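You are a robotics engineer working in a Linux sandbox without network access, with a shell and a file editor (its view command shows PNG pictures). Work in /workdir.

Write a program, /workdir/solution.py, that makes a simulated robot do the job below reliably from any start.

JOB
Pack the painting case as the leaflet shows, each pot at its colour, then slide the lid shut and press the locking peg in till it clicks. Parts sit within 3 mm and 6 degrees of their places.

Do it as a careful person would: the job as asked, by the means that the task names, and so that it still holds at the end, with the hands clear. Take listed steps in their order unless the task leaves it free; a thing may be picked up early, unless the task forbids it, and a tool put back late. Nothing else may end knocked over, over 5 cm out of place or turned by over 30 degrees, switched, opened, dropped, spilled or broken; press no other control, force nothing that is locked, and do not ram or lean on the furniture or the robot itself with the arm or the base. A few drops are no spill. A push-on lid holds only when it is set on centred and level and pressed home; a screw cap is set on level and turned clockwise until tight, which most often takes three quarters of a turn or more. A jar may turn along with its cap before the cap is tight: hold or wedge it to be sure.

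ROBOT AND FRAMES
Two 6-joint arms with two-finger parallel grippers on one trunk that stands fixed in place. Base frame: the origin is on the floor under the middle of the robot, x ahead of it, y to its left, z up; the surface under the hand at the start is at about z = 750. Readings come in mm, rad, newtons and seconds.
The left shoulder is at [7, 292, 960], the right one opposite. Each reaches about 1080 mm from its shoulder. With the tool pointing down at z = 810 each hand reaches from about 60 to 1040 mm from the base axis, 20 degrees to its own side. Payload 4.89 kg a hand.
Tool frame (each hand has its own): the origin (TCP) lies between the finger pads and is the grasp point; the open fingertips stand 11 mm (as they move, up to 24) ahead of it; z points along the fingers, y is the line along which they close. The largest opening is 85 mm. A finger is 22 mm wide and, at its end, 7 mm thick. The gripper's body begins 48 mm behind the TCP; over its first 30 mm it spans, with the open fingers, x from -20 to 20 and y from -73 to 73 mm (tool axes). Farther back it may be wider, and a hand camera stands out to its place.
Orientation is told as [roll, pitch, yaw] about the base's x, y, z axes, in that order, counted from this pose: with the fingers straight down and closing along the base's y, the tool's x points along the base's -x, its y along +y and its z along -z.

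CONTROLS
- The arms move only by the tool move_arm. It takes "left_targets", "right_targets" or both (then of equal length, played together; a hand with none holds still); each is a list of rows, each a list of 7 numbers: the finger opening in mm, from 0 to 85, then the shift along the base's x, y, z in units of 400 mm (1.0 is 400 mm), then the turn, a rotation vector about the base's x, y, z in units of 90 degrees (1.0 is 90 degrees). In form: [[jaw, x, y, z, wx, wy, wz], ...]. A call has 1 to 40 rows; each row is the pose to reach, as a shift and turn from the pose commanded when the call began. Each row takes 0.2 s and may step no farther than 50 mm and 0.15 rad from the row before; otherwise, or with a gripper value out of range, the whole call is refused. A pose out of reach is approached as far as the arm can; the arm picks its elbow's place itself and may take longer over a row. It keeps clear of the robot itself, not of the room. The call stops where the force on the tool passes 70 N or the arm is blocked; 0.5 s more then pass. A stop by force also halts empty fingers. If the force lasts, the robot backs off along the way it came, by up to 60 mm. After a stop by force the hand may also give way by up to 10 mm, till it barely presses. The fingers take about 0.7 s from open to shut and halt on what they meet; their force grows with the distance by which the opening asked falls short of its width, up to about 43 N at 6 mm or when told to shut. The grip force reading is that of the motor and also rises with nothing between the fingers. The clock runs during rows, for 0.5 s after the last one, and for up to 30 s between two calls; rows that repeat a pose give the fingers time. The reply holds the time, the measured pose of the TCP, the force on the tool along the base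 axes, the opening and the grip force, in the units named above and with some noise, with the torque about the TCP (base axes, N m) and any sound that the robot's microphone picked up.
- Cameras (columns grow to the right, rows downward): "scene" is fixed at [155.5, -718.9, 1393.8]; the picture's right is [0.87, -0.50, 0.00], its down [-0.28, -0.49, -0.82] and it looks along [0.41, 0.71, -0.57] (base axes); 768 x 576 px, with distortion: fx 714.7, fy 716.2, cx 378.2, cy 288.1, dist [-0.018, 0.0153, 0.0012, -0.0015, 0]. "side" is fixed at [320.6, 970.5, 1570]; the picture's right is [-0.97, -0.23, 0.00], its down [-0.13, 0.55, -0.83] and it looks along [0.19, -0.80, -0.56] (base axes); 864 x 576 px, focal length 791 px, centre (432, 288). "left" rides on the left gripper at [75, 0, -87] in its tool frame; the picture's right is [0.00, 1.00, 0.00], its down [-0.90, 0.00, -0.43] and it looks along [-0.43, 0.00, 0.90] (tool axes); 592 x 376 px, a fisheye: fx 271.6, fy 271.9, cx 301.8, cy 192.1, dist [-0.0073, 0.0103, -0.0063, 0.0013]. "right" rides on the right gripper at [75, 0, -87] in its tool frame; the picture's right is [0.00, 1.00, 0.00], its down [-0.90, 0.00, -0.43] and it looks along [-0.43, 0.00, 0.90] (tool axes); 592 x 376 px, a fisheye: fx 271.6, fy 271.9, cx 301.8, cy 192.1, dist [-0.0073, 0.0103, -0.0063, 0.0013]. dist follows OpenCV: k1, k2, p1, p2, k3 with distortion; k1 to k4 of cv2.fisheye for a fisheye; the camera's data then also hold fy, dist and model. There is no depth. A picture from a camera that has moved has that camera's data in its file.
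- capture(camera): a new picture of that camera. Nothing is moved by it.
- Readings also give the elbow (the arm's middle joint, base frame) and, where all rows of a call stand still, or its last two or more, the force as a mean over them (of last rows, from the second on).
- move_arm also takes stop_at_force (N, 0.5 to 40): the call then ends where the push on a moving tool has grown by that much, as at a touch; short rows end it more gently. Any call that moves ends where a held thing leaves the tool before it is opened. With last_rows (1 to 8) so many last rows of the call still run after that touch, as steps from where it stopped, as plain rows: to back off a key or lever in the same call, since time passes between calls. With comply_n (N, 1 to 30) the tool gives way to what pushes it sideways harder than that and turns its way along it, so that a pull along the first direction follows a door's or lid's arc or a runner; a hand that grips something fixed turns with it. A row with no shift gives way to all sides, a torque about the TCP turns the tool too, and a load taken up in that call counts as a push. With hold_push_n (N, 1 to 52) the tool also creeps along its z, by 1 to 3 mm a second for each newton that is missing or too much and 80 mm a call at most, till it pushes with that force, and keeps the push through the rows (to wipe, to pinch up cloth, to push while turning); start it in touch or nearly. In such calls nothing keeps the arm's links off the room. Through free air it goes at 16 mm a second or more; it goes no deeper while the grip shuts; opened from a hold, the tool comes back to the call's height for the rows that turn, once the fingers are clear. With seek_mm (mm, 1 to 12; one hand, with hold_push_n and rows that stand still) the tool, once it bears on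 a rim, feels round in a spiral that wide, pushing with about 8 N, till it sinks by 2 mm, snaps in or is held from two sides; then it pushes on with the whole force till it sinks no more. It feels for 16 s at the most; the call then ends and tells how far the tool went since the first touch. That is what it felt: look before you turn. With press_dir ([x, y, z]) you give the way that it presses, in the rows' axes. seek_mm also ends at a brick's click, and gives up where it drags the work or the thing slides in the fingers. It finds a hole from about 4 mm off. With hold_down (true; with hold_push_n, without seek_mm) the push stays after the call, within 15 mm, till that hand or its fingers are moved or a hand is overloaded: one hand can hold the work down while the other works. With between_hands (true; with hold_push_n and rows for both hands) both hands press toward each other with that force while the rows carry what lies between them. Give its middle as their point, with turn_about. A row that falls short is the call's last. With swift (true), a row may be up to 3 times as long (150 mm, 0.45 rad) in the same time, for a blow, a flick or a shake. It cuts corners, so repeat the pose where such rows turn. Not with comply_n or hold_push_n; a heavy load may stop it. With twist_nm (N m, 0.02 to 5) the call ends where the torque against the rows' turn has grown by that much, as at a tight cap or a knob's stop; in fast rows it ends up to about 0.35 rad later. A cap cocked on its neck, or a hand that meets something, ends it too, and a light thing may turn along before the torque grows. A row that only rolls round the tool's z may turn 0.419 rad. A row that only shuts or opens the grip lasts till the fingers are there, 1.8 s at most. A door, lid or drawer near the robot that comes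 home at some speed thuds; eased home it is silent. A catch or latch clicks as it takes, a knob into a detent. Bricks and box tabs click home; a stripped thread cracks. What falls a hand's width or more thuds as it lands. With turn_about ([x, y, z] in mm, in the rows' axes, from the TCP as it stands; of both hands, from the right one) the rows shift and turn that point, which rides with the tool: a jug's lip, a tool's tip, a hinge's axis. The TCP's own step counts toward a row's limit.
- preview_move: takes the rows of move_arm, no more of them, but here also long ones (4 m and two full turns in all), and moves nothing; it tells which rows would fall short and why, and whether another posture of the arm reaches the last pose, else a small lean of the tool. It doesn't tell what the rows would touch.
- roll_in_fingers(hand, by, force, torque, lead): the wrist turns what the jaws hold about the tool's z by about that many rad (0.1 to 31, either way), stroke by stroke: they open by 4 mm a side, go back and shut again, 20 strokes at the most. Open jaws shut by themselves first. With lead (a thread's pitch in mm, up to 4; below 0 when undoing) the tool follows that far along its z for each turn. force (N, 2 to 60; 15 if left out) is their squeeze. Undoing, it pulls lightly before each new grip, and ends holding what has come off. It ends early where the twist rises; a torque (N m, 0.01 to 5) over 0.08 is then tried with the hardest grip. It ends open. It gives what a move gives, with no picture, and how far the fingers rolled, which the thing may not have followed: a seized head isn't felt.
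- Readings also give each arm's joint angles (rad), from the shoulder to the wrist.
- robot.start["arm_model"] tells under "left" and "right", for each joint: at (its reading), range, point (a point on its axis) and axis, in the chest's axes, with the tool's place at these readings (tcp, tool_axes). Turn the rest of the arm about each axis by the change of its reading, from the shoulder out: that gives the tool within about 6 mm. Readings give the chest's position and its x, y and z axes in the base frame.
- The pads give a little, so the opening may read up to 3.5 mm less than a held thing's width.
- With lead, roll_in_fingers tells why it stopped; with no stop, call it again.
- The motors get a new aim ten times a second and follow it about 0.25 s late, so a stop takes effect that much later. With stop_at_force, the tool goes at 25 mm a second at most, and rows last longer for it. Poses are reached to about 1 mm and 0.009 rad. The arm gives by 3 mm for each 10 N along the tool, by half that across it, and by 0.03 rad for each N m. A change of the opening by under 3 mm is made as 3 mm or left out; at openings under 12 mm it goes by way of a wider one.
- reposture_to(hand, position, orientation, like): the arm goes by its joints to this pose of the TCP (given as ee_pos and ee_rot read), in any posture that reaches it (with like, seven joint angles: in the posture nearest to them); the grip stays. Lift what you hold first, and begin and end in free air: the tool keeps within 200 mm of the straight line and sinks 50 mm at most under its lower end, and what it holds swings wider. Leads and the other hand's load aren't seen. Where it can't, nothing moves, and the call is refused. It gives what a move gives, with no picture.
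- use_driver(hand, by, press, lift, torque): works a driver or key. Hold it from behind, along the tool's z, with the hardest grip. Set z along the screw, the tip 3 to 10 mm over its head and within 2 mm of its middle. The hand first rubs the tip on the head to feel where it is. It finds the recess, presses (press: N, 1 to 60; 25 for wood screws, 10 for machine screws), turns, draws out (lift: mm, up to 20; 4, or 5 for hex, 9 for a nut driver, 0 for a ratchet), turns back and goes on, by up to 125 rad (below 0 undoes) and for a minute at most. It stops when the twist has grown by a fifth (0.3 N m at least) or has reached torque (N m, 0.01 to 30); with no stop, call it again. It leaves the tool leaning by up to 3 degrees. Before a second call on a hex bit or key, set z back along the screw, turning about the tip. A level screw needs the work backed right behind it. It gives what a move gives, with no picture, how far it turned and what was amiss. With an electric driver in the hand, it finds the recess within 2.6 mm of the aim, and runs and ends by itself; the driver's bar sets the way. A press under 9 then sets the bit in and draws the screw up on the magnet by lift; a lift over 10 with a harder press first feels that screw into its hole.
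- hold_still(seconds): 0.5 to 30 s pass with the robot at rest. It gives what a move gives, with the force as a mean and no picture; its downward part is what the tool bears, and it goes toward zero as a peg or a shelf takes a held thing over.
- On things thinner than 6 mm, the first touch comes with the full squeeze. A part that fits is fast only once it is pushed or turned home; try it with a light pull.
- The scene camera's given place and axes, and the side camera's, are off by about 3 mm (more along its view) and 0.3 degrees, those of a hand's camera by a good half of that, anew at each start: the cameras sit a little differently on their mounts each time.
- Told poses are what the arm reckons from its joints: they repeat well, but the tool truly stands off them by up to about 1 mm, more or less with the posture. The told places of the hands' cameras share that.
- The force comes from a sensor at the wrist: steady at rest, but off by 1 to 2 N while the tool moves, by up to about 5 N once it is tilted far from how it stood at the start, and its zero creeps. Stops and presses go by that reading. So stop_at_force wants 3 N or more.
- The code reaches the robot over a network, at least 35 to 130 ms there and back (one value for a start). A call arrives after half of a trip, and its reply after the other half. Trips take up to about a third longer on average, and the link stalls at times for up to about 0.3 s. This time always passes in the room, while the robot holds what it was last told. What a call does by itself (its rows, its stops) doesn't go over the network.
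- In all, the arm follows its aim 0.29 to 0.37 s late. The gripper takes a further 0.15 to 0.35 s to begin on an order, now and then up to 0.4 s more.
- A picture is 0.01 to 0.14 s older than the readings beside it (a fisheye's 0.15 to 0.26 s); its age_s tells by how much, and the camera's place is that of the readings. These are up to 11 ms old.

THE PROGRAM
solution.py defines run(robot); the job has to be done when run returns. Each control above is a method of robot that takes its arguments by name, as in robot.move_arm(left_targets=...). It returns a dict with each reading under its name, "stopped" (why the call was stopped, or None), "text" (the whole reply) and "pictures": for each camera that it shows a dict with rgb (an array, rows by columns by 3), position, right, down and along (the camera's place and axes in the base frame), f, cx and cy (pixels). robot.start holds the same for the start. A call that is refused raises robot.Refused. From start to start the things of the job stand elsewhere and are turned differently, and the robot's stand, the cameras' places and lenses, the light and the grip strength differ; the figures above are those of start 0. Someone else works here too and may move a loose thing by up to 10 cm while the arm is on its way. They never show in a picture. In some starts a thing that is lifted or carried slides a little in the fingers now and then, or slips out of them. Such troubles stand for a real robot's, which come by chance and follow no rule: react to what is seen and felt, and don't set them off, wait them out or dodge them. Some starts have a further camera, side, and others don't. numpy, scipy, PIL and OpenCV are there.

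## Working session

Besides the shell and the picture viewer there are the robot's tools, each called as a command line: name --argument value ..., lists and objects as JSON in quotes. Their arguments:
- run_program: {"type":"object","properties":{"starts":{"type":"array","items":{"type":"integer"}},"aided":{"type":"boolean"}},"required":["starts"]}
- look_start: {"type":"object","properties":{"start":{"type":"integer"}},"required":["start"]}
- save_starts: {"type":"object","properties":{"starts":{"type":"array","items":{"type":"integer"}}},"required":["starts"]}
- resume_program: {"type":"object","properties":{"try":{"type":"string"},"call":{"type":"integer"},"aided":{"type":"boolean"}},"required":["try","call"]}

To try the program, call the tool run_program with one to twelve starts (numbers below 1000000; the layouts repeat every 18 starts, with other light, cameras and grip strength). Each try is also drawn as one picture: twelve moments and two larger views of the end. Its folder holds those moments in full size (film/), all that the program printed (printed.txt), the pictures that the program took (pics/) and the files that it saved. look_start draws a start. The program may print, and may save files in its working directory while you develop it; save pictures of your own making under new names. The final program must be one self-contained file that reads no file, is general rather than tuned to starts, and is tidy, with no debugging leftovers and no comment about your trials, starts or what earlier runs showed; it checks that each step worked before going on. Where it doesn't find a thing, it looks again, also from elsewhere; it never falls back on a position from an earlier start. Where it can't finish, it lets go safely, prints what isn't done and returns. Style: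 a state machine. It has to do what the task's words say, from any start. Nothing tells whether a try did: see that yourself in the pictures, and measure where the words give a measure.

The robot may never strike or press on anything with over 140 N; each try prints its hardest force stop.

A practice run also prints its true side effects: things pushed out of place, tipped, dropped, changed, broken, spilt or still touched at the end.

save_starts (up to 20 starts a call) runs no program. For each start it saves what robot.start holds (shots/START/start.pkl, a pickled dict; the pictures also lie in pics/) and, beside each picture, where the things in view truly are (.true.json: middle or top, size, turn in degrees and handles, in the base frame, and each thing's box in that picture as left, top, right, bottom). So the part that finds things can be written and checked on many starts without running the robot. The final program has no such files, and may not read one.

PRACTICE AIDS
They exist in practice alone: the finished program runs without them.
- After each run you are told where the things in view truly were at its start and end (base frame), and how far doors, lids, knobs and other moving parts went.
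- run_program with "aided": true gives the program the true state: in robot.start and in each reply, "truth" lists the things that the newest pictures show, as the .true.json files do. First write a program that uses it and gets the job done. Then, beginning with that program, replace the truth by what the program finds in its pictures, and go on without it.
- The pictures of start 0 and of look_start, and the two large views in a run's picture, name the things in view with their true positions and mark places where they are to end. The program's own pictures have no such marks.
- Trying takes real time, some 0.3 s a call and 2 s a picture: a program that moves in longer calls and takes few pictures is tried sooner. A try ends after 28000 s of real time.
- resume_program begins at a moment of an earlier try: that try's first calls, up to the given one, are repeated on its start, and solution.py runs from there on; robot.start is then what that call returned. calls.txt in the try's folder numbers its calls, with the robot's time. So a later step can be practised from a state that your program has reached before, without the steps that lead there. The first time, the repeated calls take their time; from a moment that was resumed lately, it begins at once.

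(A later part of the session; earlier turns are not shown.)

View /workdir/m0.png

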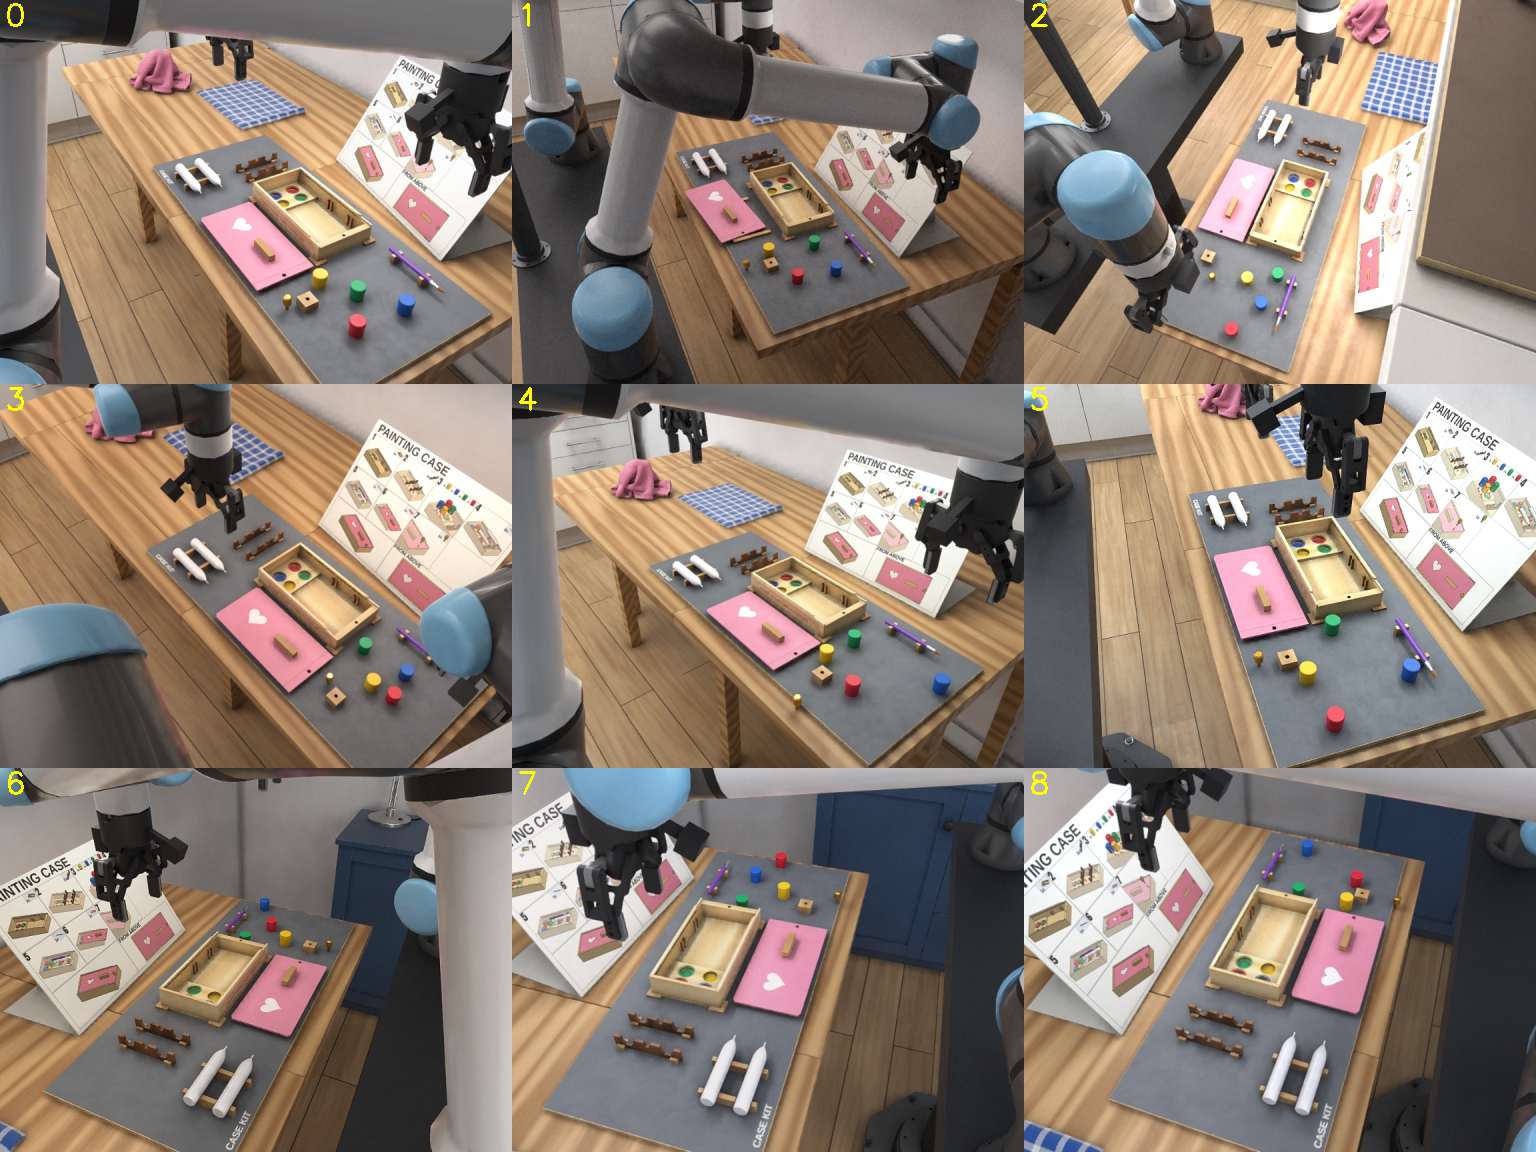

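View /workdir/m1.png

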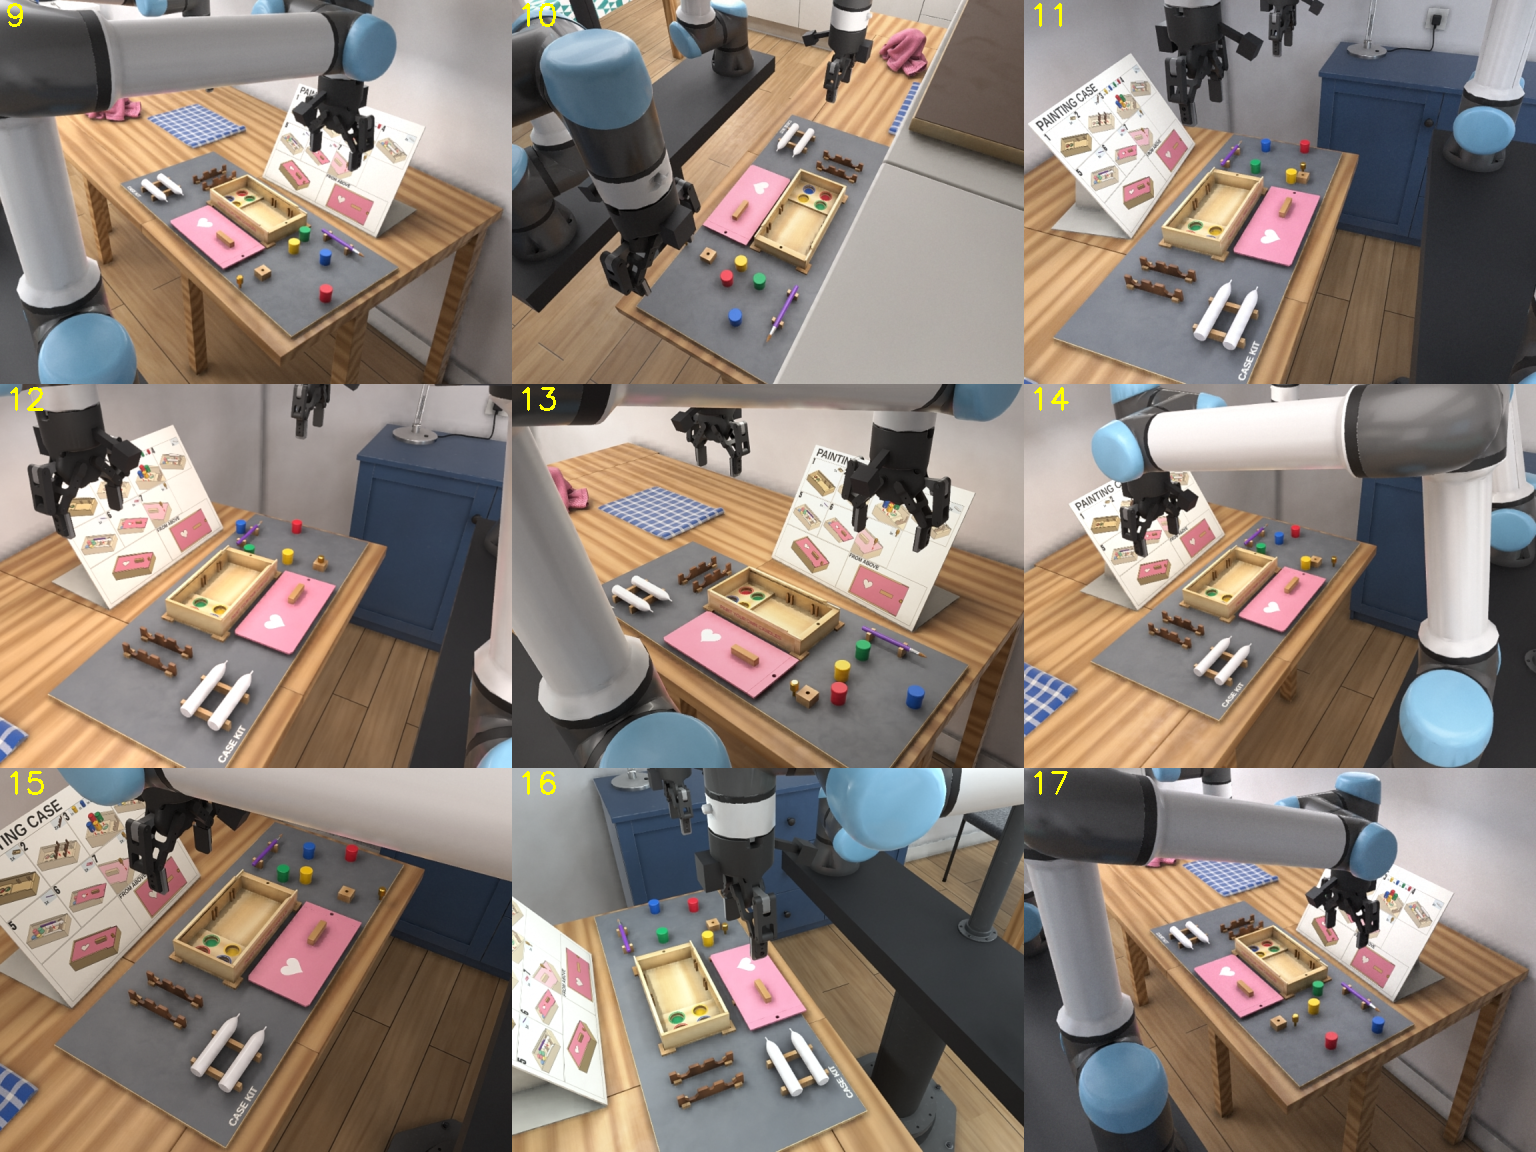

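```bash
cd /workdir && cat > tab2.py <<'E'
import json,glob,pickle,sys
import numpy as np
for s in map(int,sys.argv[1:]):
    T={}
    for f in glob.glob(f'shots/{s}/pics/*.true.json'):
        for t in json.load(open(f))['things']:
            T[(t['name'],tuple(t['centre']))]=t
    d=pickle.load(open(f'shots/{s}/start.pkl','rb'))
    c=[t for t in T.values() if t['name']=='painting case'][0]
    o=f"{s} {'side' in d['pictures']} case{c['centre'][:2]},{c['yaw']:.0f} L{np.round(d['left_ee_pos'])} R{np.round(d['right_ee_pos'])}\n    "
    for k in sorted(T):
        t=T[k]
        if t['name'] in('painting case','case kit board'): continue
        r=np.array(t['centre'])-c['centre']
        n=t['name'].split(); n=n[0] if 'pot' in t['name'] else n[-1]
        o+=f"{n}({r[0]:.0f},{r[1]:.0f}"+(f",z{t['foot_top_z'][0]:.0f}" if n in('peg','lid') else '')+(f",y{t['yaw']:.0f}" if n in('lid','leaflet','rib','brush','candle') else '')+") "
    print(o)
E
python3 tab2.py $(seq 0 17)
```

```text
0 True case[665.0, -69.0],-90 L[ 556.   70. 1078.] R[ 658. -378. 1051.]
    candle(-168,248,y0) candle(-116,248,y0) blue(-8,-297) leaflet(280,-45,y-99) green(-58,-230) brush(71,-245,y-180) peg(-180,-190,z759) rib(15,194,y-90) rib(15,244,y-90) red(-109,-289) lid(-145,-14,z767,y-90) yellow(-97,-172) 
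1 True case[565.0, -19.0],-90 L[ 542.  145. 1056.] R[ 691. -366. 1017.]
    candle(-168,248,y0) candle(-116,248,y0) blue(-15,-277) leaflet(246,-75,y-88) green(-20,-180) brush(71,-245,y-180) peg(-200,-187,z759) rib(15,194,y-90) rib(15,244,y-90) red(-107,-264) lid(-176,42,z767,y-84) yellow(-133,-161) 
2 True case[565.0, -69.0],-90 L[ 558.   55. 1080.] R[ 490. -437. 1053.]
    candle(-168,248,y0) candle(-116,248,y0) blue(20,-265) leaflet(284,17,y-80) green(32,-188) brush(71,-245,y-180) hood(255,219) peg(-111,-247,z759) rib(15,194,y-90) rib(15,244,y-90) red(-19,-341) lid(-145,-14,z767,y-90) yellow(-32,-222) 
3 True case[715.0, -19.0],-90 L[ 548.  114. 1025.] R[ 619. -399. 1007.]
    candle(-168,248,y0) candle(-116,248,y0) blue(0,-256) green(-17,-161) brush(70,-245,y180) peg(-129,-167,z759) rib(15,194,y-90) rib(15,244,y-90) red(-59,-272) lid(-145,-14,z767,y-90) yellow(-68,-227) 
4 True case[715.0, -69.0],-90 L[ 544.  134. 1098.] R[ 629. -448. 1046.]
    candle(-168,248,y0) candle(-116,248,y0) blue(4,-355) green(-25,-172) brush(71,-245,y-180) peg(-224,-220,z750) rib(15,194,y-90) rib(15,244,y-90) red(-125,-258) lid(-145,-14,z767,y-90) yellow(-102,-169) 
5 True case[615.0, -19.0],-90 L[ 532.  177. 1007.] R[ 509. -235. 1099.]
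    candle(-168,248,y0) candle(-116,248,y0) blue(38,-285) leaflet(274,-7,y-88) green(-46,-155) brush(70,-245,y180) peg(-192,-193,z759) rib(15,194,y-90) rib(15,244,y-90) red(-114,-334) lid(-145,-14,z767,y-90) yellow(-124,-242) 
6 True case[515.0, -119.0],-90 L[ 559.   48. 1024.] R[ 558. -504. 1094.]
    candle(-168,248,y0) candle(-116,248,y0) blue(37,-347) leaflet(272,50,y-87) green(9,-159) brush(71,-245,y-180) peg(-188,-215,z759) rib(15,194,y-90) rib(15,244,y-90) red(-23,-252) lid(-145,-14,z767,y-90) yellow(-80,-203) 
7 True case[615.0, 81.0],-90 L[ 582.  343. 1085.] R[ 520. -210. 1020.]
    candle(-168,248,y0) candle(-116,248,y0) blue(-8,-277) green(-12,-163) brush(70,-245,y180) peg(-207,-244,z759) rib(15,194,y-90) rib(15,244,y-90) red(-48,-354) lid(-145,-14,z767,y-90) yellow(-87,-235) 
8 True case[515.0, 31.0],-90 L[ 594.  190. 1094.] R[ 563. -245. 1084.]
    candle(-168,248,y0) candle(-116,248,y0) blue(13,-318) leaflet(270,66,y-88) green(-14,-162) brush(70,-245,y180) peg(-220,-207,z750) rib(15,194,y-90) rib(15,244,y-90) red(-123,-243) lid(-145,-14,z767,y-90) yellow(-119,-165) 
9 True case[665.0, -19.0],-90 L[ 703.  287. 1033.] R[ 564. -362. 1113.]
    candle(-168,248,y0) candle(-116,248,y0) blue(0,-256) green(25,-159) brush(70,-245,y180) peg(-209,-200,z759) rib(15,194,y-90) rib(15,244,y-90) red(-87,-343) lid(-145,-14,z767,y-90) yellow(-29,-179) 
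10 True case[565.0, -69.0],-90 L[ 545.  130. 1030.] R[ 520. -454. 1094.]
    candle(-168,248,y0) candle(-116,248,y0) blue(-10,-300) leaflet(248,-26,y-86) green(-7,-205) brush(71,-245,y-180) peg(-213,-196,z759) rib(15,194,y-90) rib(15,244,y-90) red(-73,-233) lid(-145,-14,z767,y-90) yellow(-65,-186) 
11 True case[615.0, -19.0],-90 L[ 548.  115. 1097.] R[ 575. -366. 1048.]
    candle(-168,248,y0) candle(-116,248,y0) blue(-3,-315) green(-16,-200) brush(71,-245,y-180) peg(-136,-234,z759) rib(15,194,y-90) rib(15,244,y-90) red(-110,-345) lid(-145,-14,z767,y-90) yellow(-118,-188) 
12 True case[615.0, 31.0],-90 L[ 648.  316. 1080.] R[ 529. -184. 1085.]
    candle(-168,248,y0) candle(-116,248,y0) blue(108,-260) green(27,-159) brush(70,-245,y180) peg(-145,-201,z761) rib(15,194,y-90) rib(15,244,y-90) red(-24,-334) lid(-145,-14,z767,y-90) yellow(-65,-186) 
13 True case[565.0, -119.0],-90 L[ 561.   17. 1061.] R[ 487. -394. 1077.]
    candle(-168,248,y0) candle(-116,248,y0) blue(-34,-343) leaflet(272,-47,y-97) green(13,-212) brush(71,-245,y-180) peg(-151,-177,z759) rib(15,194,y-90) rib(15,244,y-90) red(-111,-241) lid(-145,-14,z767,y-90) yellow(-60,-214) 
14 True case[665.0, 31.0],-90 L[ 632.  314. 1059.] R[ 687. -298. 1012.]
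    candle(-168,248,y0) candle(-116,248,y0) blue(0,-256) leaflet(263,-13,y-88) green(15,-174) brush(70,-245,y-180) peg(-195,-215,z759) rib(15,194,y-90) rib(15,244,y-90) red(-24,-316) lid(-145,-14,z767,y-90) yellow(-129,-172) 
15 True case[665.0, 31.0],-90 L[ 604.  249. 1095.] R[ 645. -341. 1018.]
    candle(-168,248,y0) candle(-116,248,y0) blue(-12,-289) leaflet(257,105,y-88) green(0,-186) brush(70,-245,y-180) peg(-211,-232,z759) rib(15,194,y-90) rib(15,244,y-90) red(-100,-331) lid(-145,-14,z767,y-90) yellow(-46,-206) 
16 True case[615.0, -119.0],-90 L[ 550.  107. 1081.] R[ 497. -412. 1011.]
    candle(-168,248,y0) candle(-116,248,y0) blue(-28,-332) green(-17,-204) brush(71,-245,y-180) peg(-164,-165,z759) rib(15,194,y-90) rib(15,244,y-90) red(-124,-297) lid(-160,29,z767,y90) yellow(-113,-146) 
17 True case[615.0, -19.0],-90 L[ 592.  234. 1012.] R[ 555. -326. 1039.]
    candle(-168,248,y0) candle(-116,248,y0) blue(35,-342) leaflet(248,-77,y-91) green(8,-156) brush(70,-245,y180) peg(-112,-222,z759) rib(15,194,y-90) rib(15,244,y-90) red(-87,-321) lid(-145,-14,z767,y-90) yellow(-45,-206) 
```

```bash
cd /workdir && python3 -c "
import pickle,cv2,numpy as np
d=pickle.load(open(f'shots/5/start.pkl','rb'))
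im=d['pictures']['scene']['rgb'][:,:,::-1]
cv2.imwrite('a.png',cv2.resize(im[0:400,480:768],None,fx=3.2,fy=3.2,interpolation=cv2.INTER_CUBIC))
"
```

```text
(no output)
```

View /workdir/a.png

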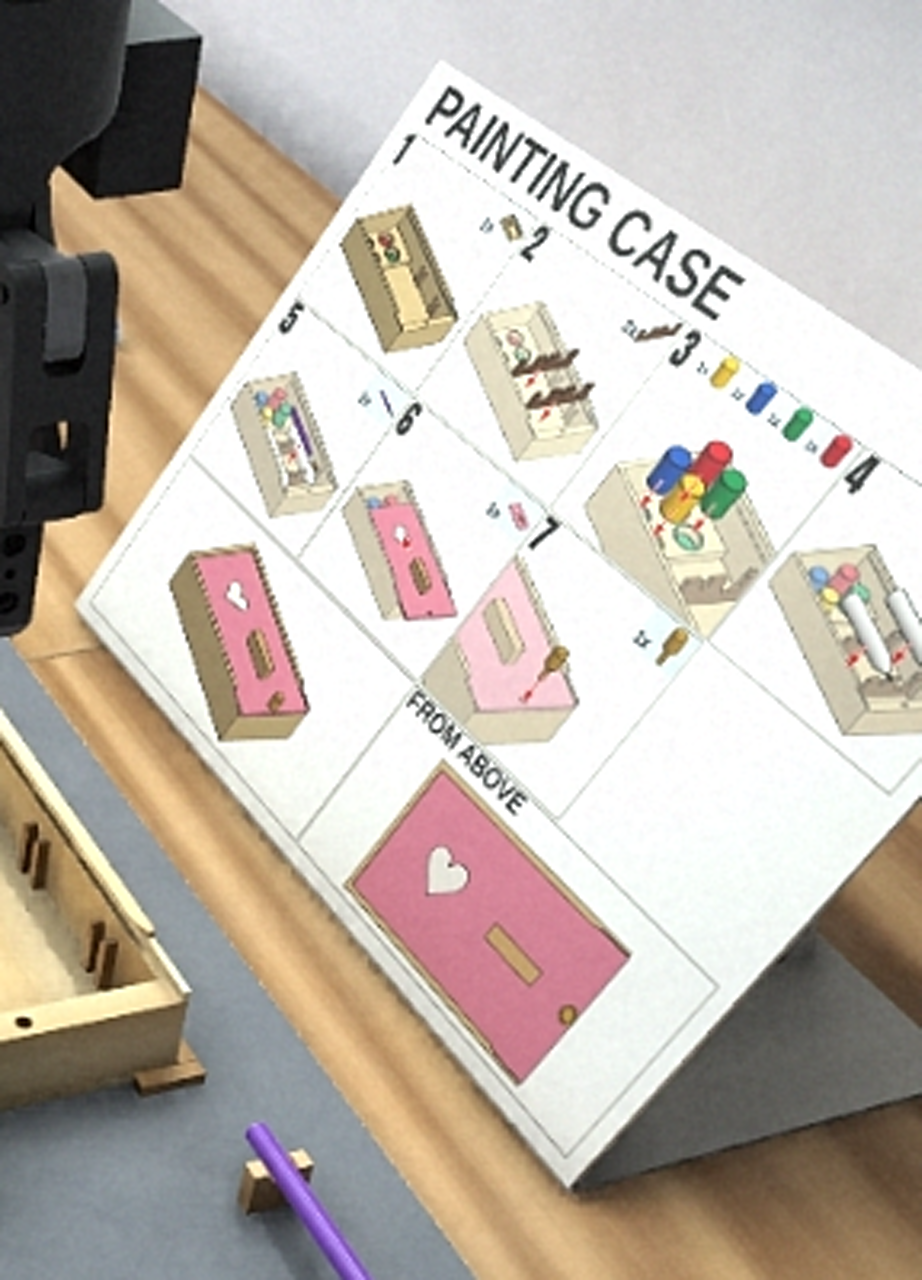

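```bash
cd /workdir && cat > lib0.py <<'E'
import numpy as np, pickle
from scipy.spatial.transform import Rotation as Rot
R0=np.diag([-1.,1.,-1.])
def rpy(r): return Rot.from_euler('xyz',r).as_matrix()
class Arm:
    def __init__(s,robot,side):
        s.r=robot; s.side=side; s.last=robot.start
        s.p=np.array(robot.start[side+'_ee_pos'],float); s.R=rpy(robot.start[side+'_ee_rot']); s.jaw=85
    def sync(s):
        s.p=np.array(s.last[s.side+'_ee_pos'],float); s.R=rpy(s.last[s.side+'_ee_rot'])
    def go(s,p=None,R=None,jaw=None,step=40,astep=0.14,hold=1,**kw):
        p=s.p.copy() if p is None else np.array(p,float); R=s.R if R is None else R
        if jaw is not None: s.jaw=jaw
        d=p-s.p; w=Rot.from_matrix(R@s.R.T).as_rotvec()
        n=max(1,int(np.ceil(max(np.linalg.norm(d)/step,np.linalg.norm(w)/astep))))
        n=min(n,40-hold)
        rows=[[s.jaw,*(d*k/n/400),*(w*k/n/(np.pi/2))] for k in range(1,n+1)]
        rows+=[rows[-1]]*hold
        s.last=s.r.move_arm(**{s.side+'_targets':[[float(x) for x in r] for r in rows]},**kw)
        s.p=p; s.R=R
        if s.last['stopped']: print('STOP',s.last['stopped']); s.sync()
        return s.last
SH=[]
def shot(robot,cam,tag=''):
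    r=robot.capture(camera=cam); p=dict(r['pictures'][cam]); p['tag']=tag; p['cam']=cam
    p['read']={k:v for k,v in r.items() if k!='pictures'}
    SH.append(p); return p
def dump(): pickle.dump(SH,open('shots.pkl','wb'))
def rz(d): return Rot.from_euler('z',d,degrees=True).as_matrix()
def ry(d): return Rot.from_euler('y',d,degrees=True).as_matrix()
def rx(d): return Rot.from_euler('x',d,degrees=True).as_matrix()
E
cat lib0.py > solution.py; cat >> solution.py <<'E'
def run(robot):
    T={}
    for t in robot.start['truth']: T.setdefault(t['name'],[]).append(t)
    print(robot.start['truth'])
    c=np.array(T['painting case'][0]['centre']); c[2]=0
    L=Arm(robot,'left'); R=Arm(robot,'right')
    r=L.go([500,330,1050],np.eye(3)); print(r['text']); print(list(r['pictures']))
    lf=np.array(T['case leaflet'][0]['centre'])
    for dy,dz in((100,60),(0,60),(-100,60),(-100,-10),(0,-10),(100,-10)):
        R.go([lf[0]-115,lf[1]+dy,985+dz],ry(-25)); shot(robot,'right','leaf')
    R.go(c+[0,0,1000],np.eye(3))
    for yaw in (0,90,-90):
        R.go(c+[0,0,900],rz(yaw))
        for dy in(-100,-40,20,80):
            R.go(c+[0,dy,845],rz(yaw)); shot(robot,'right',f'case{yaw}_{dy}')
    R.go(c+[0,0,900],rz(0))
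    R.go(c+[71,-245,830]); shot(robot,'right','brush')
    R.go(c+[-145,-190,830]); shot(robot,'right','peg')
    R.go(c+[-145,-80,830]); shot(robot,'right','lid')
    R.go(c+[-145,40,830]); shot(robot,'right','lid')
    R.go(c+[-100,-300,950])
    L.go(c+[15,219,950]); L.go(c+[15,219,830]); shot(robot,'left','rib')
    L.go(c+[15,219,830],rz(90)); shot(robot,'left','rib')
    L.go(c+[15,170,815],rz(90)); shot(robot,'left','rib')
    L.go(c+[-140,248,840],rz(90)); shot(robot,'left','candle')
    L.go(c+[-140,248,830],rz(0)); shot(robot,'left','candle')
    print(L.last['text'])
    dump()
E
```

```text
(no output)
```

run_program --starts '[5]' --aided true

```text
start 5: the program ran to its end; ended at 72 s after 62 calls; force stops 0; side effects: none; picture: runs/002_start5/film.png
truly, at the start (base frame, mm): notched rib middle [630.0, 175.0, 772.0], turned -90.0 degrees; notched rib middle [630.0, 225.0, 772.0], turned -90.0 degrees; blank candle middle [447.0, 229.0, 778.0], turned 0.0 degrees; blank candle middle [499.0, 229.0, 778.0], turned 0.0 degrees; kit brush middle [685.0, -264.0, 777.0], turned 180.0 degrees; red paint pot middle [501.0, -353.0, 774.0], turned -174.0 degrees; green paint pot middle [569.0, -174.0, 774.0], turned -109.0 degrees; blue paint pot middle [653.0, -304.0, 774.0], turned 175.0 degrees; yellow paint pot middle [491.0, -261.0, 774.0], turned -134.0 degrees; sliding lid middle [470.0, -33.0, 777.0], turned -90.0 degrees; locking peg middle [423.0, -212.0, 775.0], turned -151.0 degrees; painting case middle [615.0, -19.0, 783.0], turned -90.0 degrees; case kit board middle [570.0, -15.0, 764.0], turned -90.0 degrees; case leaflet middle [889.0, -26.0, 883.0], turned -88.0 degrees
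truly, at the end (base frame, mm): notched rib middle [630.0, 175.0, 772.0], turned -90.0 degrees; notched rib middle [630.0, 225.0, 772.0], turned -90.0 degrees; blank candle middle [447.0, 229.0, 778.0], turned 0.0 degrees; blank candle middle [499.0, 229.0, 778.0], turned 0.0 degrees; kit brush middle [685.0, -264.0, 777.0], turned 180.0 degrees; red paint pot middle [501.0, -353.0, 774.0], turned -174.0 degrees; green paint pot middle [569.0, -174.0, 774.0], turned -109.0 degrees; blue paint pot middle [653.0, -304.0, 774.0], turned 175.0 degrees; yellow paint pot middle [491.0, -261.0, 774.0], turned -134.0 degrees; sliding lid middle [470.0, -33.0, 777.0], turned -90.0 degrees; locking peg middle [423.0, -212.0, 775.0], turned -151.0 degrees; case kit board middle [570.0, -15.0, 764.0], turned -90.0 degrees; painting case middle [615.0, -19.0, 783.0], turned -90.0 degrees
z': [759.0, 790.0]}, {'name': 'blue paint pot', 'centre': [653.0, -304.0, 774.0], 'size': [28.0, 28.0, 31.0], 'yaw': 175.0, 'tilt': 0, 'foot_top_z': [759.0, 790.0]}, {'name': 'yellow paint pot', 'centre': [491.0, -261.0, 774.0], 'size': [28.0, 28.0, 31.0], 'yaw': -134.0, 'tilt': 0, 'foot_top_z': [759.0, 790.0]}, {'name': 'sliding lid', 'centre': [470.0, -33.0, 777.0], 'size': [242.0, 125.0, 20.0], 'yaw': -90.0, 'tilt': 0, 'foot_top_z': [767.0, 787.0]}, {'name': 'locking peg', 'centre': [423.0, -212.0, 775.0], 'size': [15.0, 15.0, 32.0], 'yaw': -151.0, 'tilt': 0, 'foot_top_z': [759.0, 791.0]}, {'name': 'painting case', 'centre': [615.0, -19.0, 783.0], 'size': [248.0, 132.0, 48.0], 'yaw': -90.0, 'tilt': 0, 'foot_top_z': [759.0, 807.0]}, {'name': 'case kit board', 'centre': [570.0, -15.0, 764.0], 'size': [760.0, 340.0, 29.0], 'yaw': -90.0, 'tilt': 0, 'foot_top_z': [750.0, 779.0]}, {'name': 'case leaflet',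 'centre': [889.0, -26.0, 883.0], 'size': [420.0, 193.0, 265.0], 'yaw': -88.0, 'tilt': 0, 'foot_top_z': [750.0, 1015.0]}]
clock: 1.9
left_ee_pos: [500.0, 330.3, 1049.8]
left_ee_rot: [-0.002, 0.002, 0.0]
left_force: [0.0, 0.0, -0.2]
left_torque: [0.0, -0.01, 0.0]
left_width: 85.2
left_finger_force: 0.0
left_joint angles: [-0.103, -0.124, 0.0, 1.925, 1.799, 1.569, -0.103]
left_elbow: [8.0, 408.0, 1382.1]
right_ee_pos: [508.8, -235.1, 1098.6]
right_ee_rot: [0.0, 0.0, 0.0]
right_force: [-0.1, -0.3, 0.2]
right_torque: [0.04, -0.01, 0.0]
right_width: 85.2
right_finger_force: 0.1
right_joint angles: [0.112, -0.054, 0.0, 1.737, 1.682, 1.571, 0.112]
right_elbow: [36.1, -415.9, 1384.0]
left joints allow a turn about the tool's z of: [2.967, -3.142]
chest position: [0.1, -0.0, 960.0]
chest axes: [[1.0, 0.0001, 0.0], [-0.0001, 1.0, 0.0], [0.0, 0.0, 1.0]]
[]
clock: 71.8
left_ee_pos: [474.9, 229.1, 829.8]
left_ee_rot: [0.0, 0.002, 0.002]
left_force: [-0.1, 0.1, 0.7]
left_torque: [-0.02, -0.03, 0.0]
left_width: 85.2
left_finger_force: 0.1
left_joint angles: [0.133, 0.211, 0.0, 2.246, 2.454, 1.571, 0.134]
left_elbow: [147.1, 400.9, 1376.2]
right_ee_pos: [514.7, -318.6, 949.9]
right_ee_rot: [0.0, 0.0, -0.002]
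right_force: [0.0, -0.1, 0.2]
right_torque: [0.03, 0.02, 0.0]
right_width: 85.2
right_finger_force: 0.0
right_joint angles: [-0.073, 0.012, 0.0, 2.073, 2.086, 1.571, -0.072]
right_elbow: [65.1, -412.9, 1385.1]
left joints allow a turn about the tool's z of: [3.142, -2.793]
chest position: [0.1, -0.0, 960.0]
chest axes: [[1.0, 0.0, 0.0], [0.0, 1.0, 0.0], [0.0, 0.0, 1.0]]
```

```bash
cd /workdir && ls runs/002_start5 runs/002_start5/*/ | head -90; head -20 runs/002_start5/calls.txt; cat > mont.py <<'E'
import pickle,cv2,numpy as np,sys
def mont(ims,cols,out,f=1):
    ims=[cv2.resize(i,None,fx=f,fy=f,interpolation=cv2.INTER_CUBIC if f>1 else cv2.INTER_AREA) if f!=1 else i for i in ims]
    h=max(i.shape[0] for i in ims); w=max(i.shape[1] for i in ims)
    ims=[np.pad(i,((0,h-i.shape[0]),(0,w-i.shape[1]),(0,0))) for i in ims]
    while len(ims)%cols: ims.append(np.zeros_like(ims[0]))
    cv2.imwrite(out,np.vstack([np.hstack(ims[i:i+cols]) for i in range(0,len(ims),cols)]))
if __name__=='__main__':
    S=pickle.load(open(sys.argv[1],'rb'))
    idx=eval(sys.argv[2]); cols=int(sys.argv[3]); f=float(sys.argv[4])
    ims=[]
    for i in idx:
        im=S[i]['rgb'][:,:,::-1].copy(); cv2.putText(im,f"{i} {S[i].get('tag','')}",(5,15),0,.5,(0,255,255),1); ims.append(im)
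    mont(ims,cols,'a.png',f)
E
python3 mont.py runs/002_start5/shots.pkl "range(6)" 2 1.5
```

```text
runs/002_start5:
calls.txt
film
film.png
pics
printed.txt
shots.pkl
solution.py

runs/002_start5/film/:
00_0s.png
01_5s.png
02_11s.png
03_23s.png
04_28s.png
05_38s.png
06_43s.png
07_49s.png
08_55s.png
09_65s.png
10_72s.png
11_72s.png

runs/002_start5/pics/:
000_left.json
000_left.png
000_right.json
000_right.png
000_scene.json
000_scene.png
000_side.json
000_side.png
004_right.json
004_right.png
006_right.json
006_right.png
008_right.json
008_right.png
010_right.json
010_right.png
013_right.json
013_right.png
015_right.json
015_right.png
020_right.json
020_right.png
022_right.json
022_right.png
024_right.json
024_right.png
027_right.json
027_right.png
030_right.json
030_right.png
033_right.json
033_right.png
035_right.json
035_right.png
037_right.json
037_right.png
041_right.json
041_right.png
043_right.json
043_right.png
045_right.json
045_right.png
048_right.json
048_right.png
052_right.json
052_right.png
054_right.json
054_right.png
056_right.json
056_right.png
059_right.json
059_right.png
064_left.json
064_left.png
066_left.json
066_left.png
069_left.json
069_left.png
071_left.json
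071_left.png
074_left.json
074_left.png
1 1.9 s move_arm
2 5.1 s move_arm
3 5.2 s capture
4 6.7 s move_arm
5 6.8 s capture
6 8.4 s move_arm
7 8.5 s capture
8 9.8 s move_arm
9 9.9 s capture
10 11.5 s move_arm
11 11.6 s capture
12 13.1 s move_arm
13 13.2 s capture
14 15.2 s move_arm
15 16.7 s move_arm
16 18.2 s move_arm
17 18.3 s capture
18 19.7 s move_arm
19 19.8 s capture
20 21.1 s move_arm
```

View /workdir/a.png

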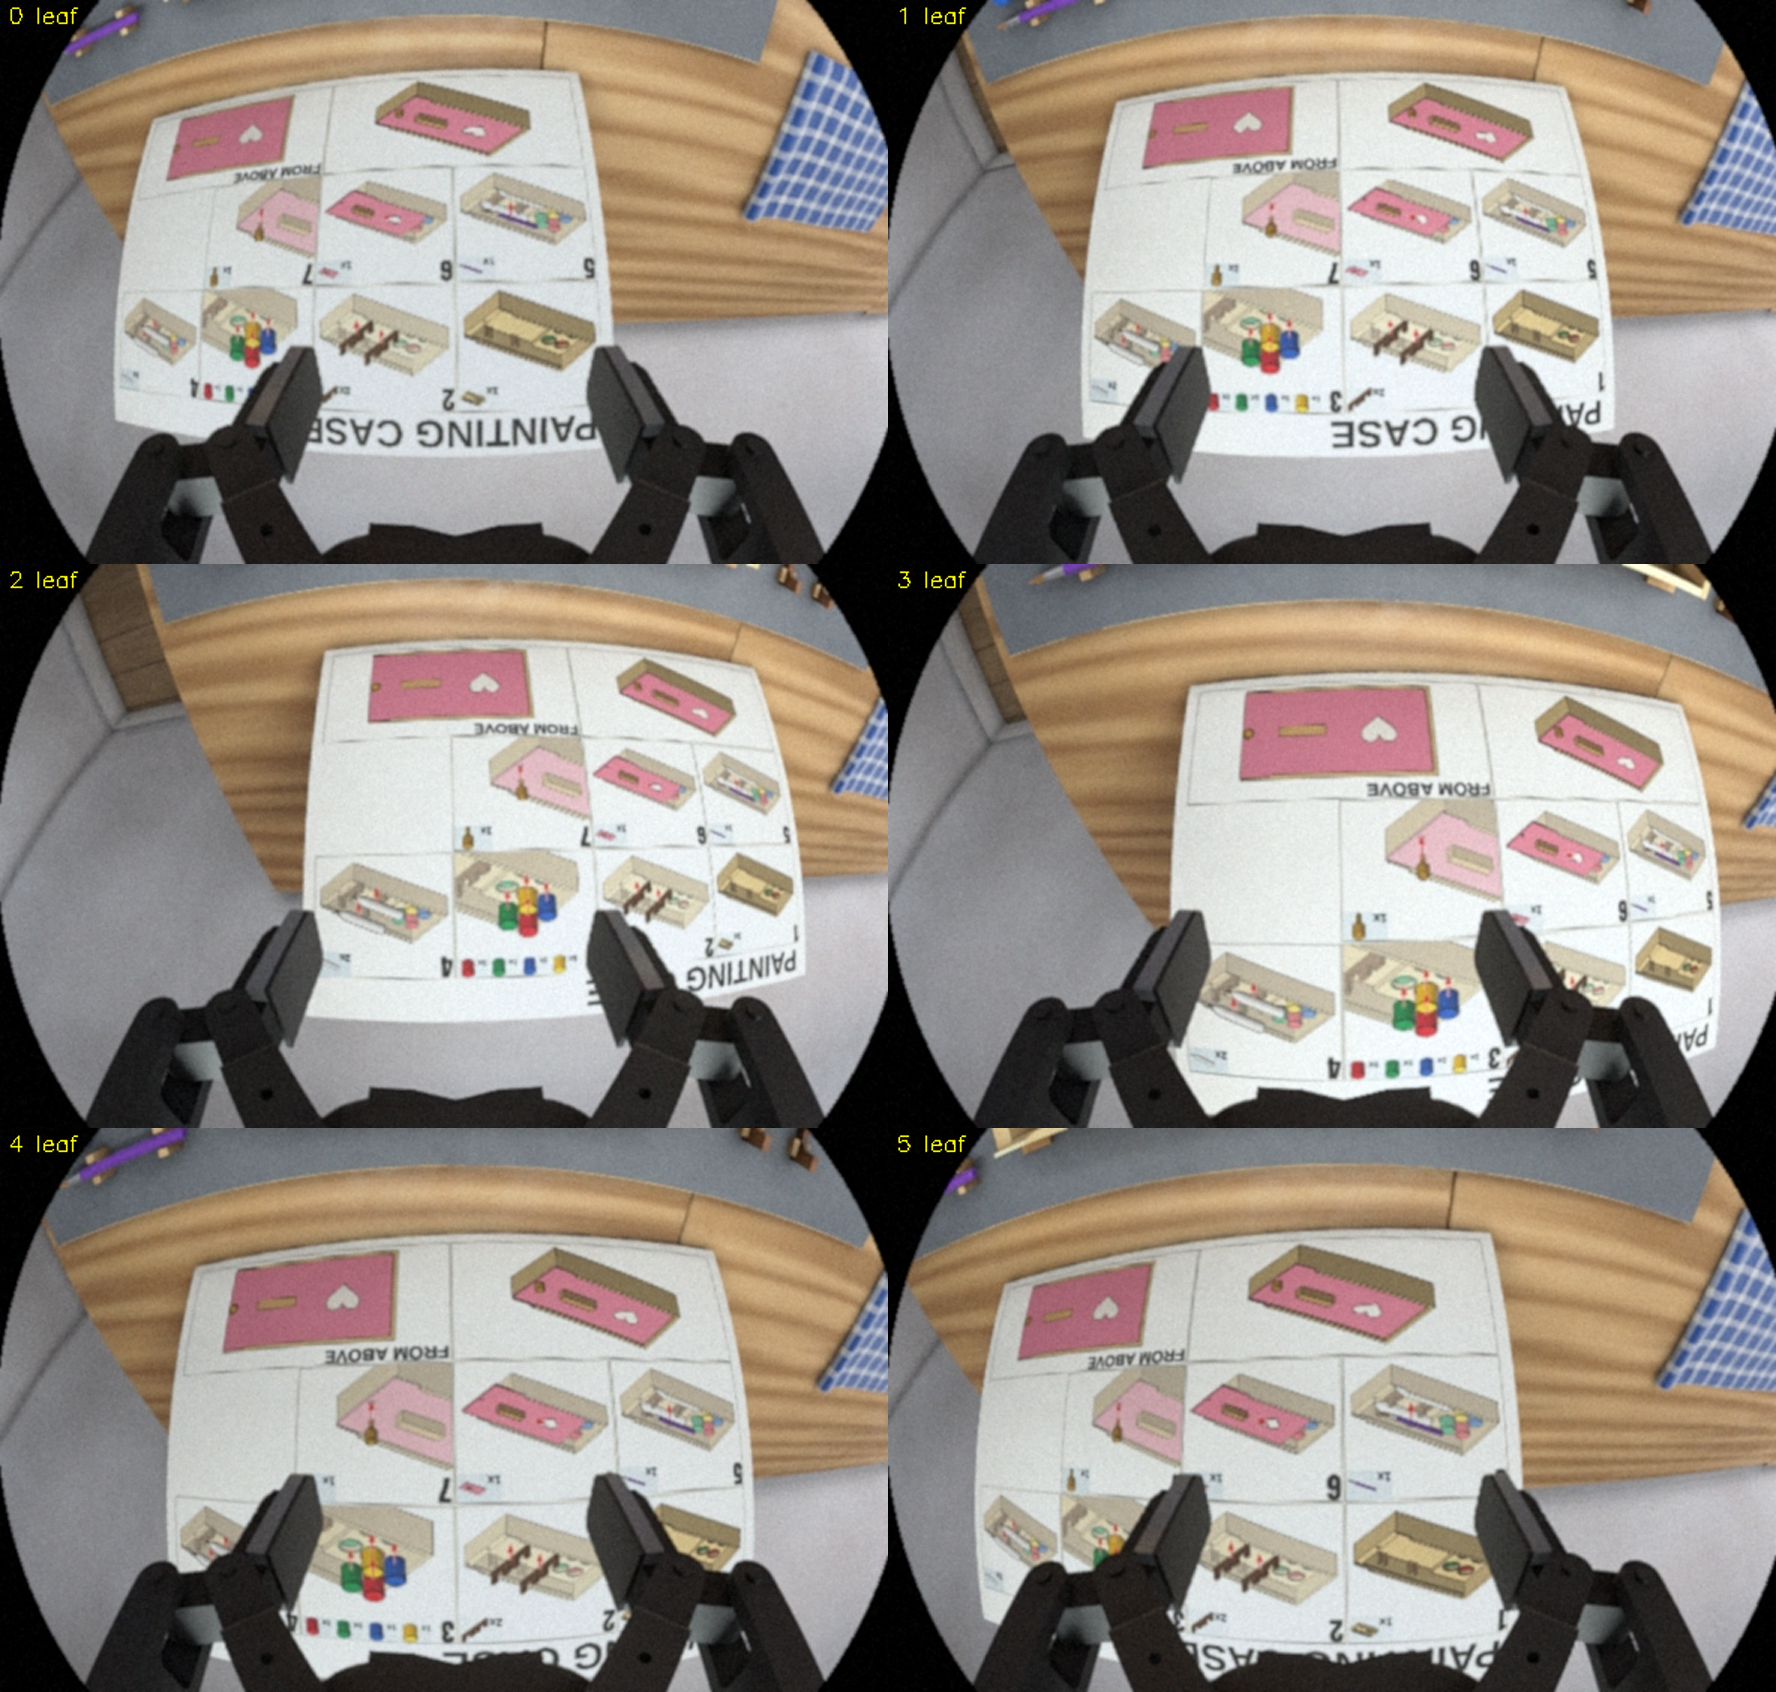

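```bash
cd /workdir && python3 -c "
import pickle,cv2
from mont import mont
S=pickle.load(open('runs/002_start5/shots.pkl','rb'))
f=lambda i,x0,y0,x1,y1: cv2.rotate(S[i]['rgb'][y0:y1,x0:x1,::-1],cv2.ROTATE_180)
mont([f(5,190,150,410,335),f(3,190,150,410,335)],2,'b.png',4)
"; python3 mont.py runs/002_start5/shots.pkl "[6,7,8,9,10,13]" 2 1.5
```

```text
(no output)
```

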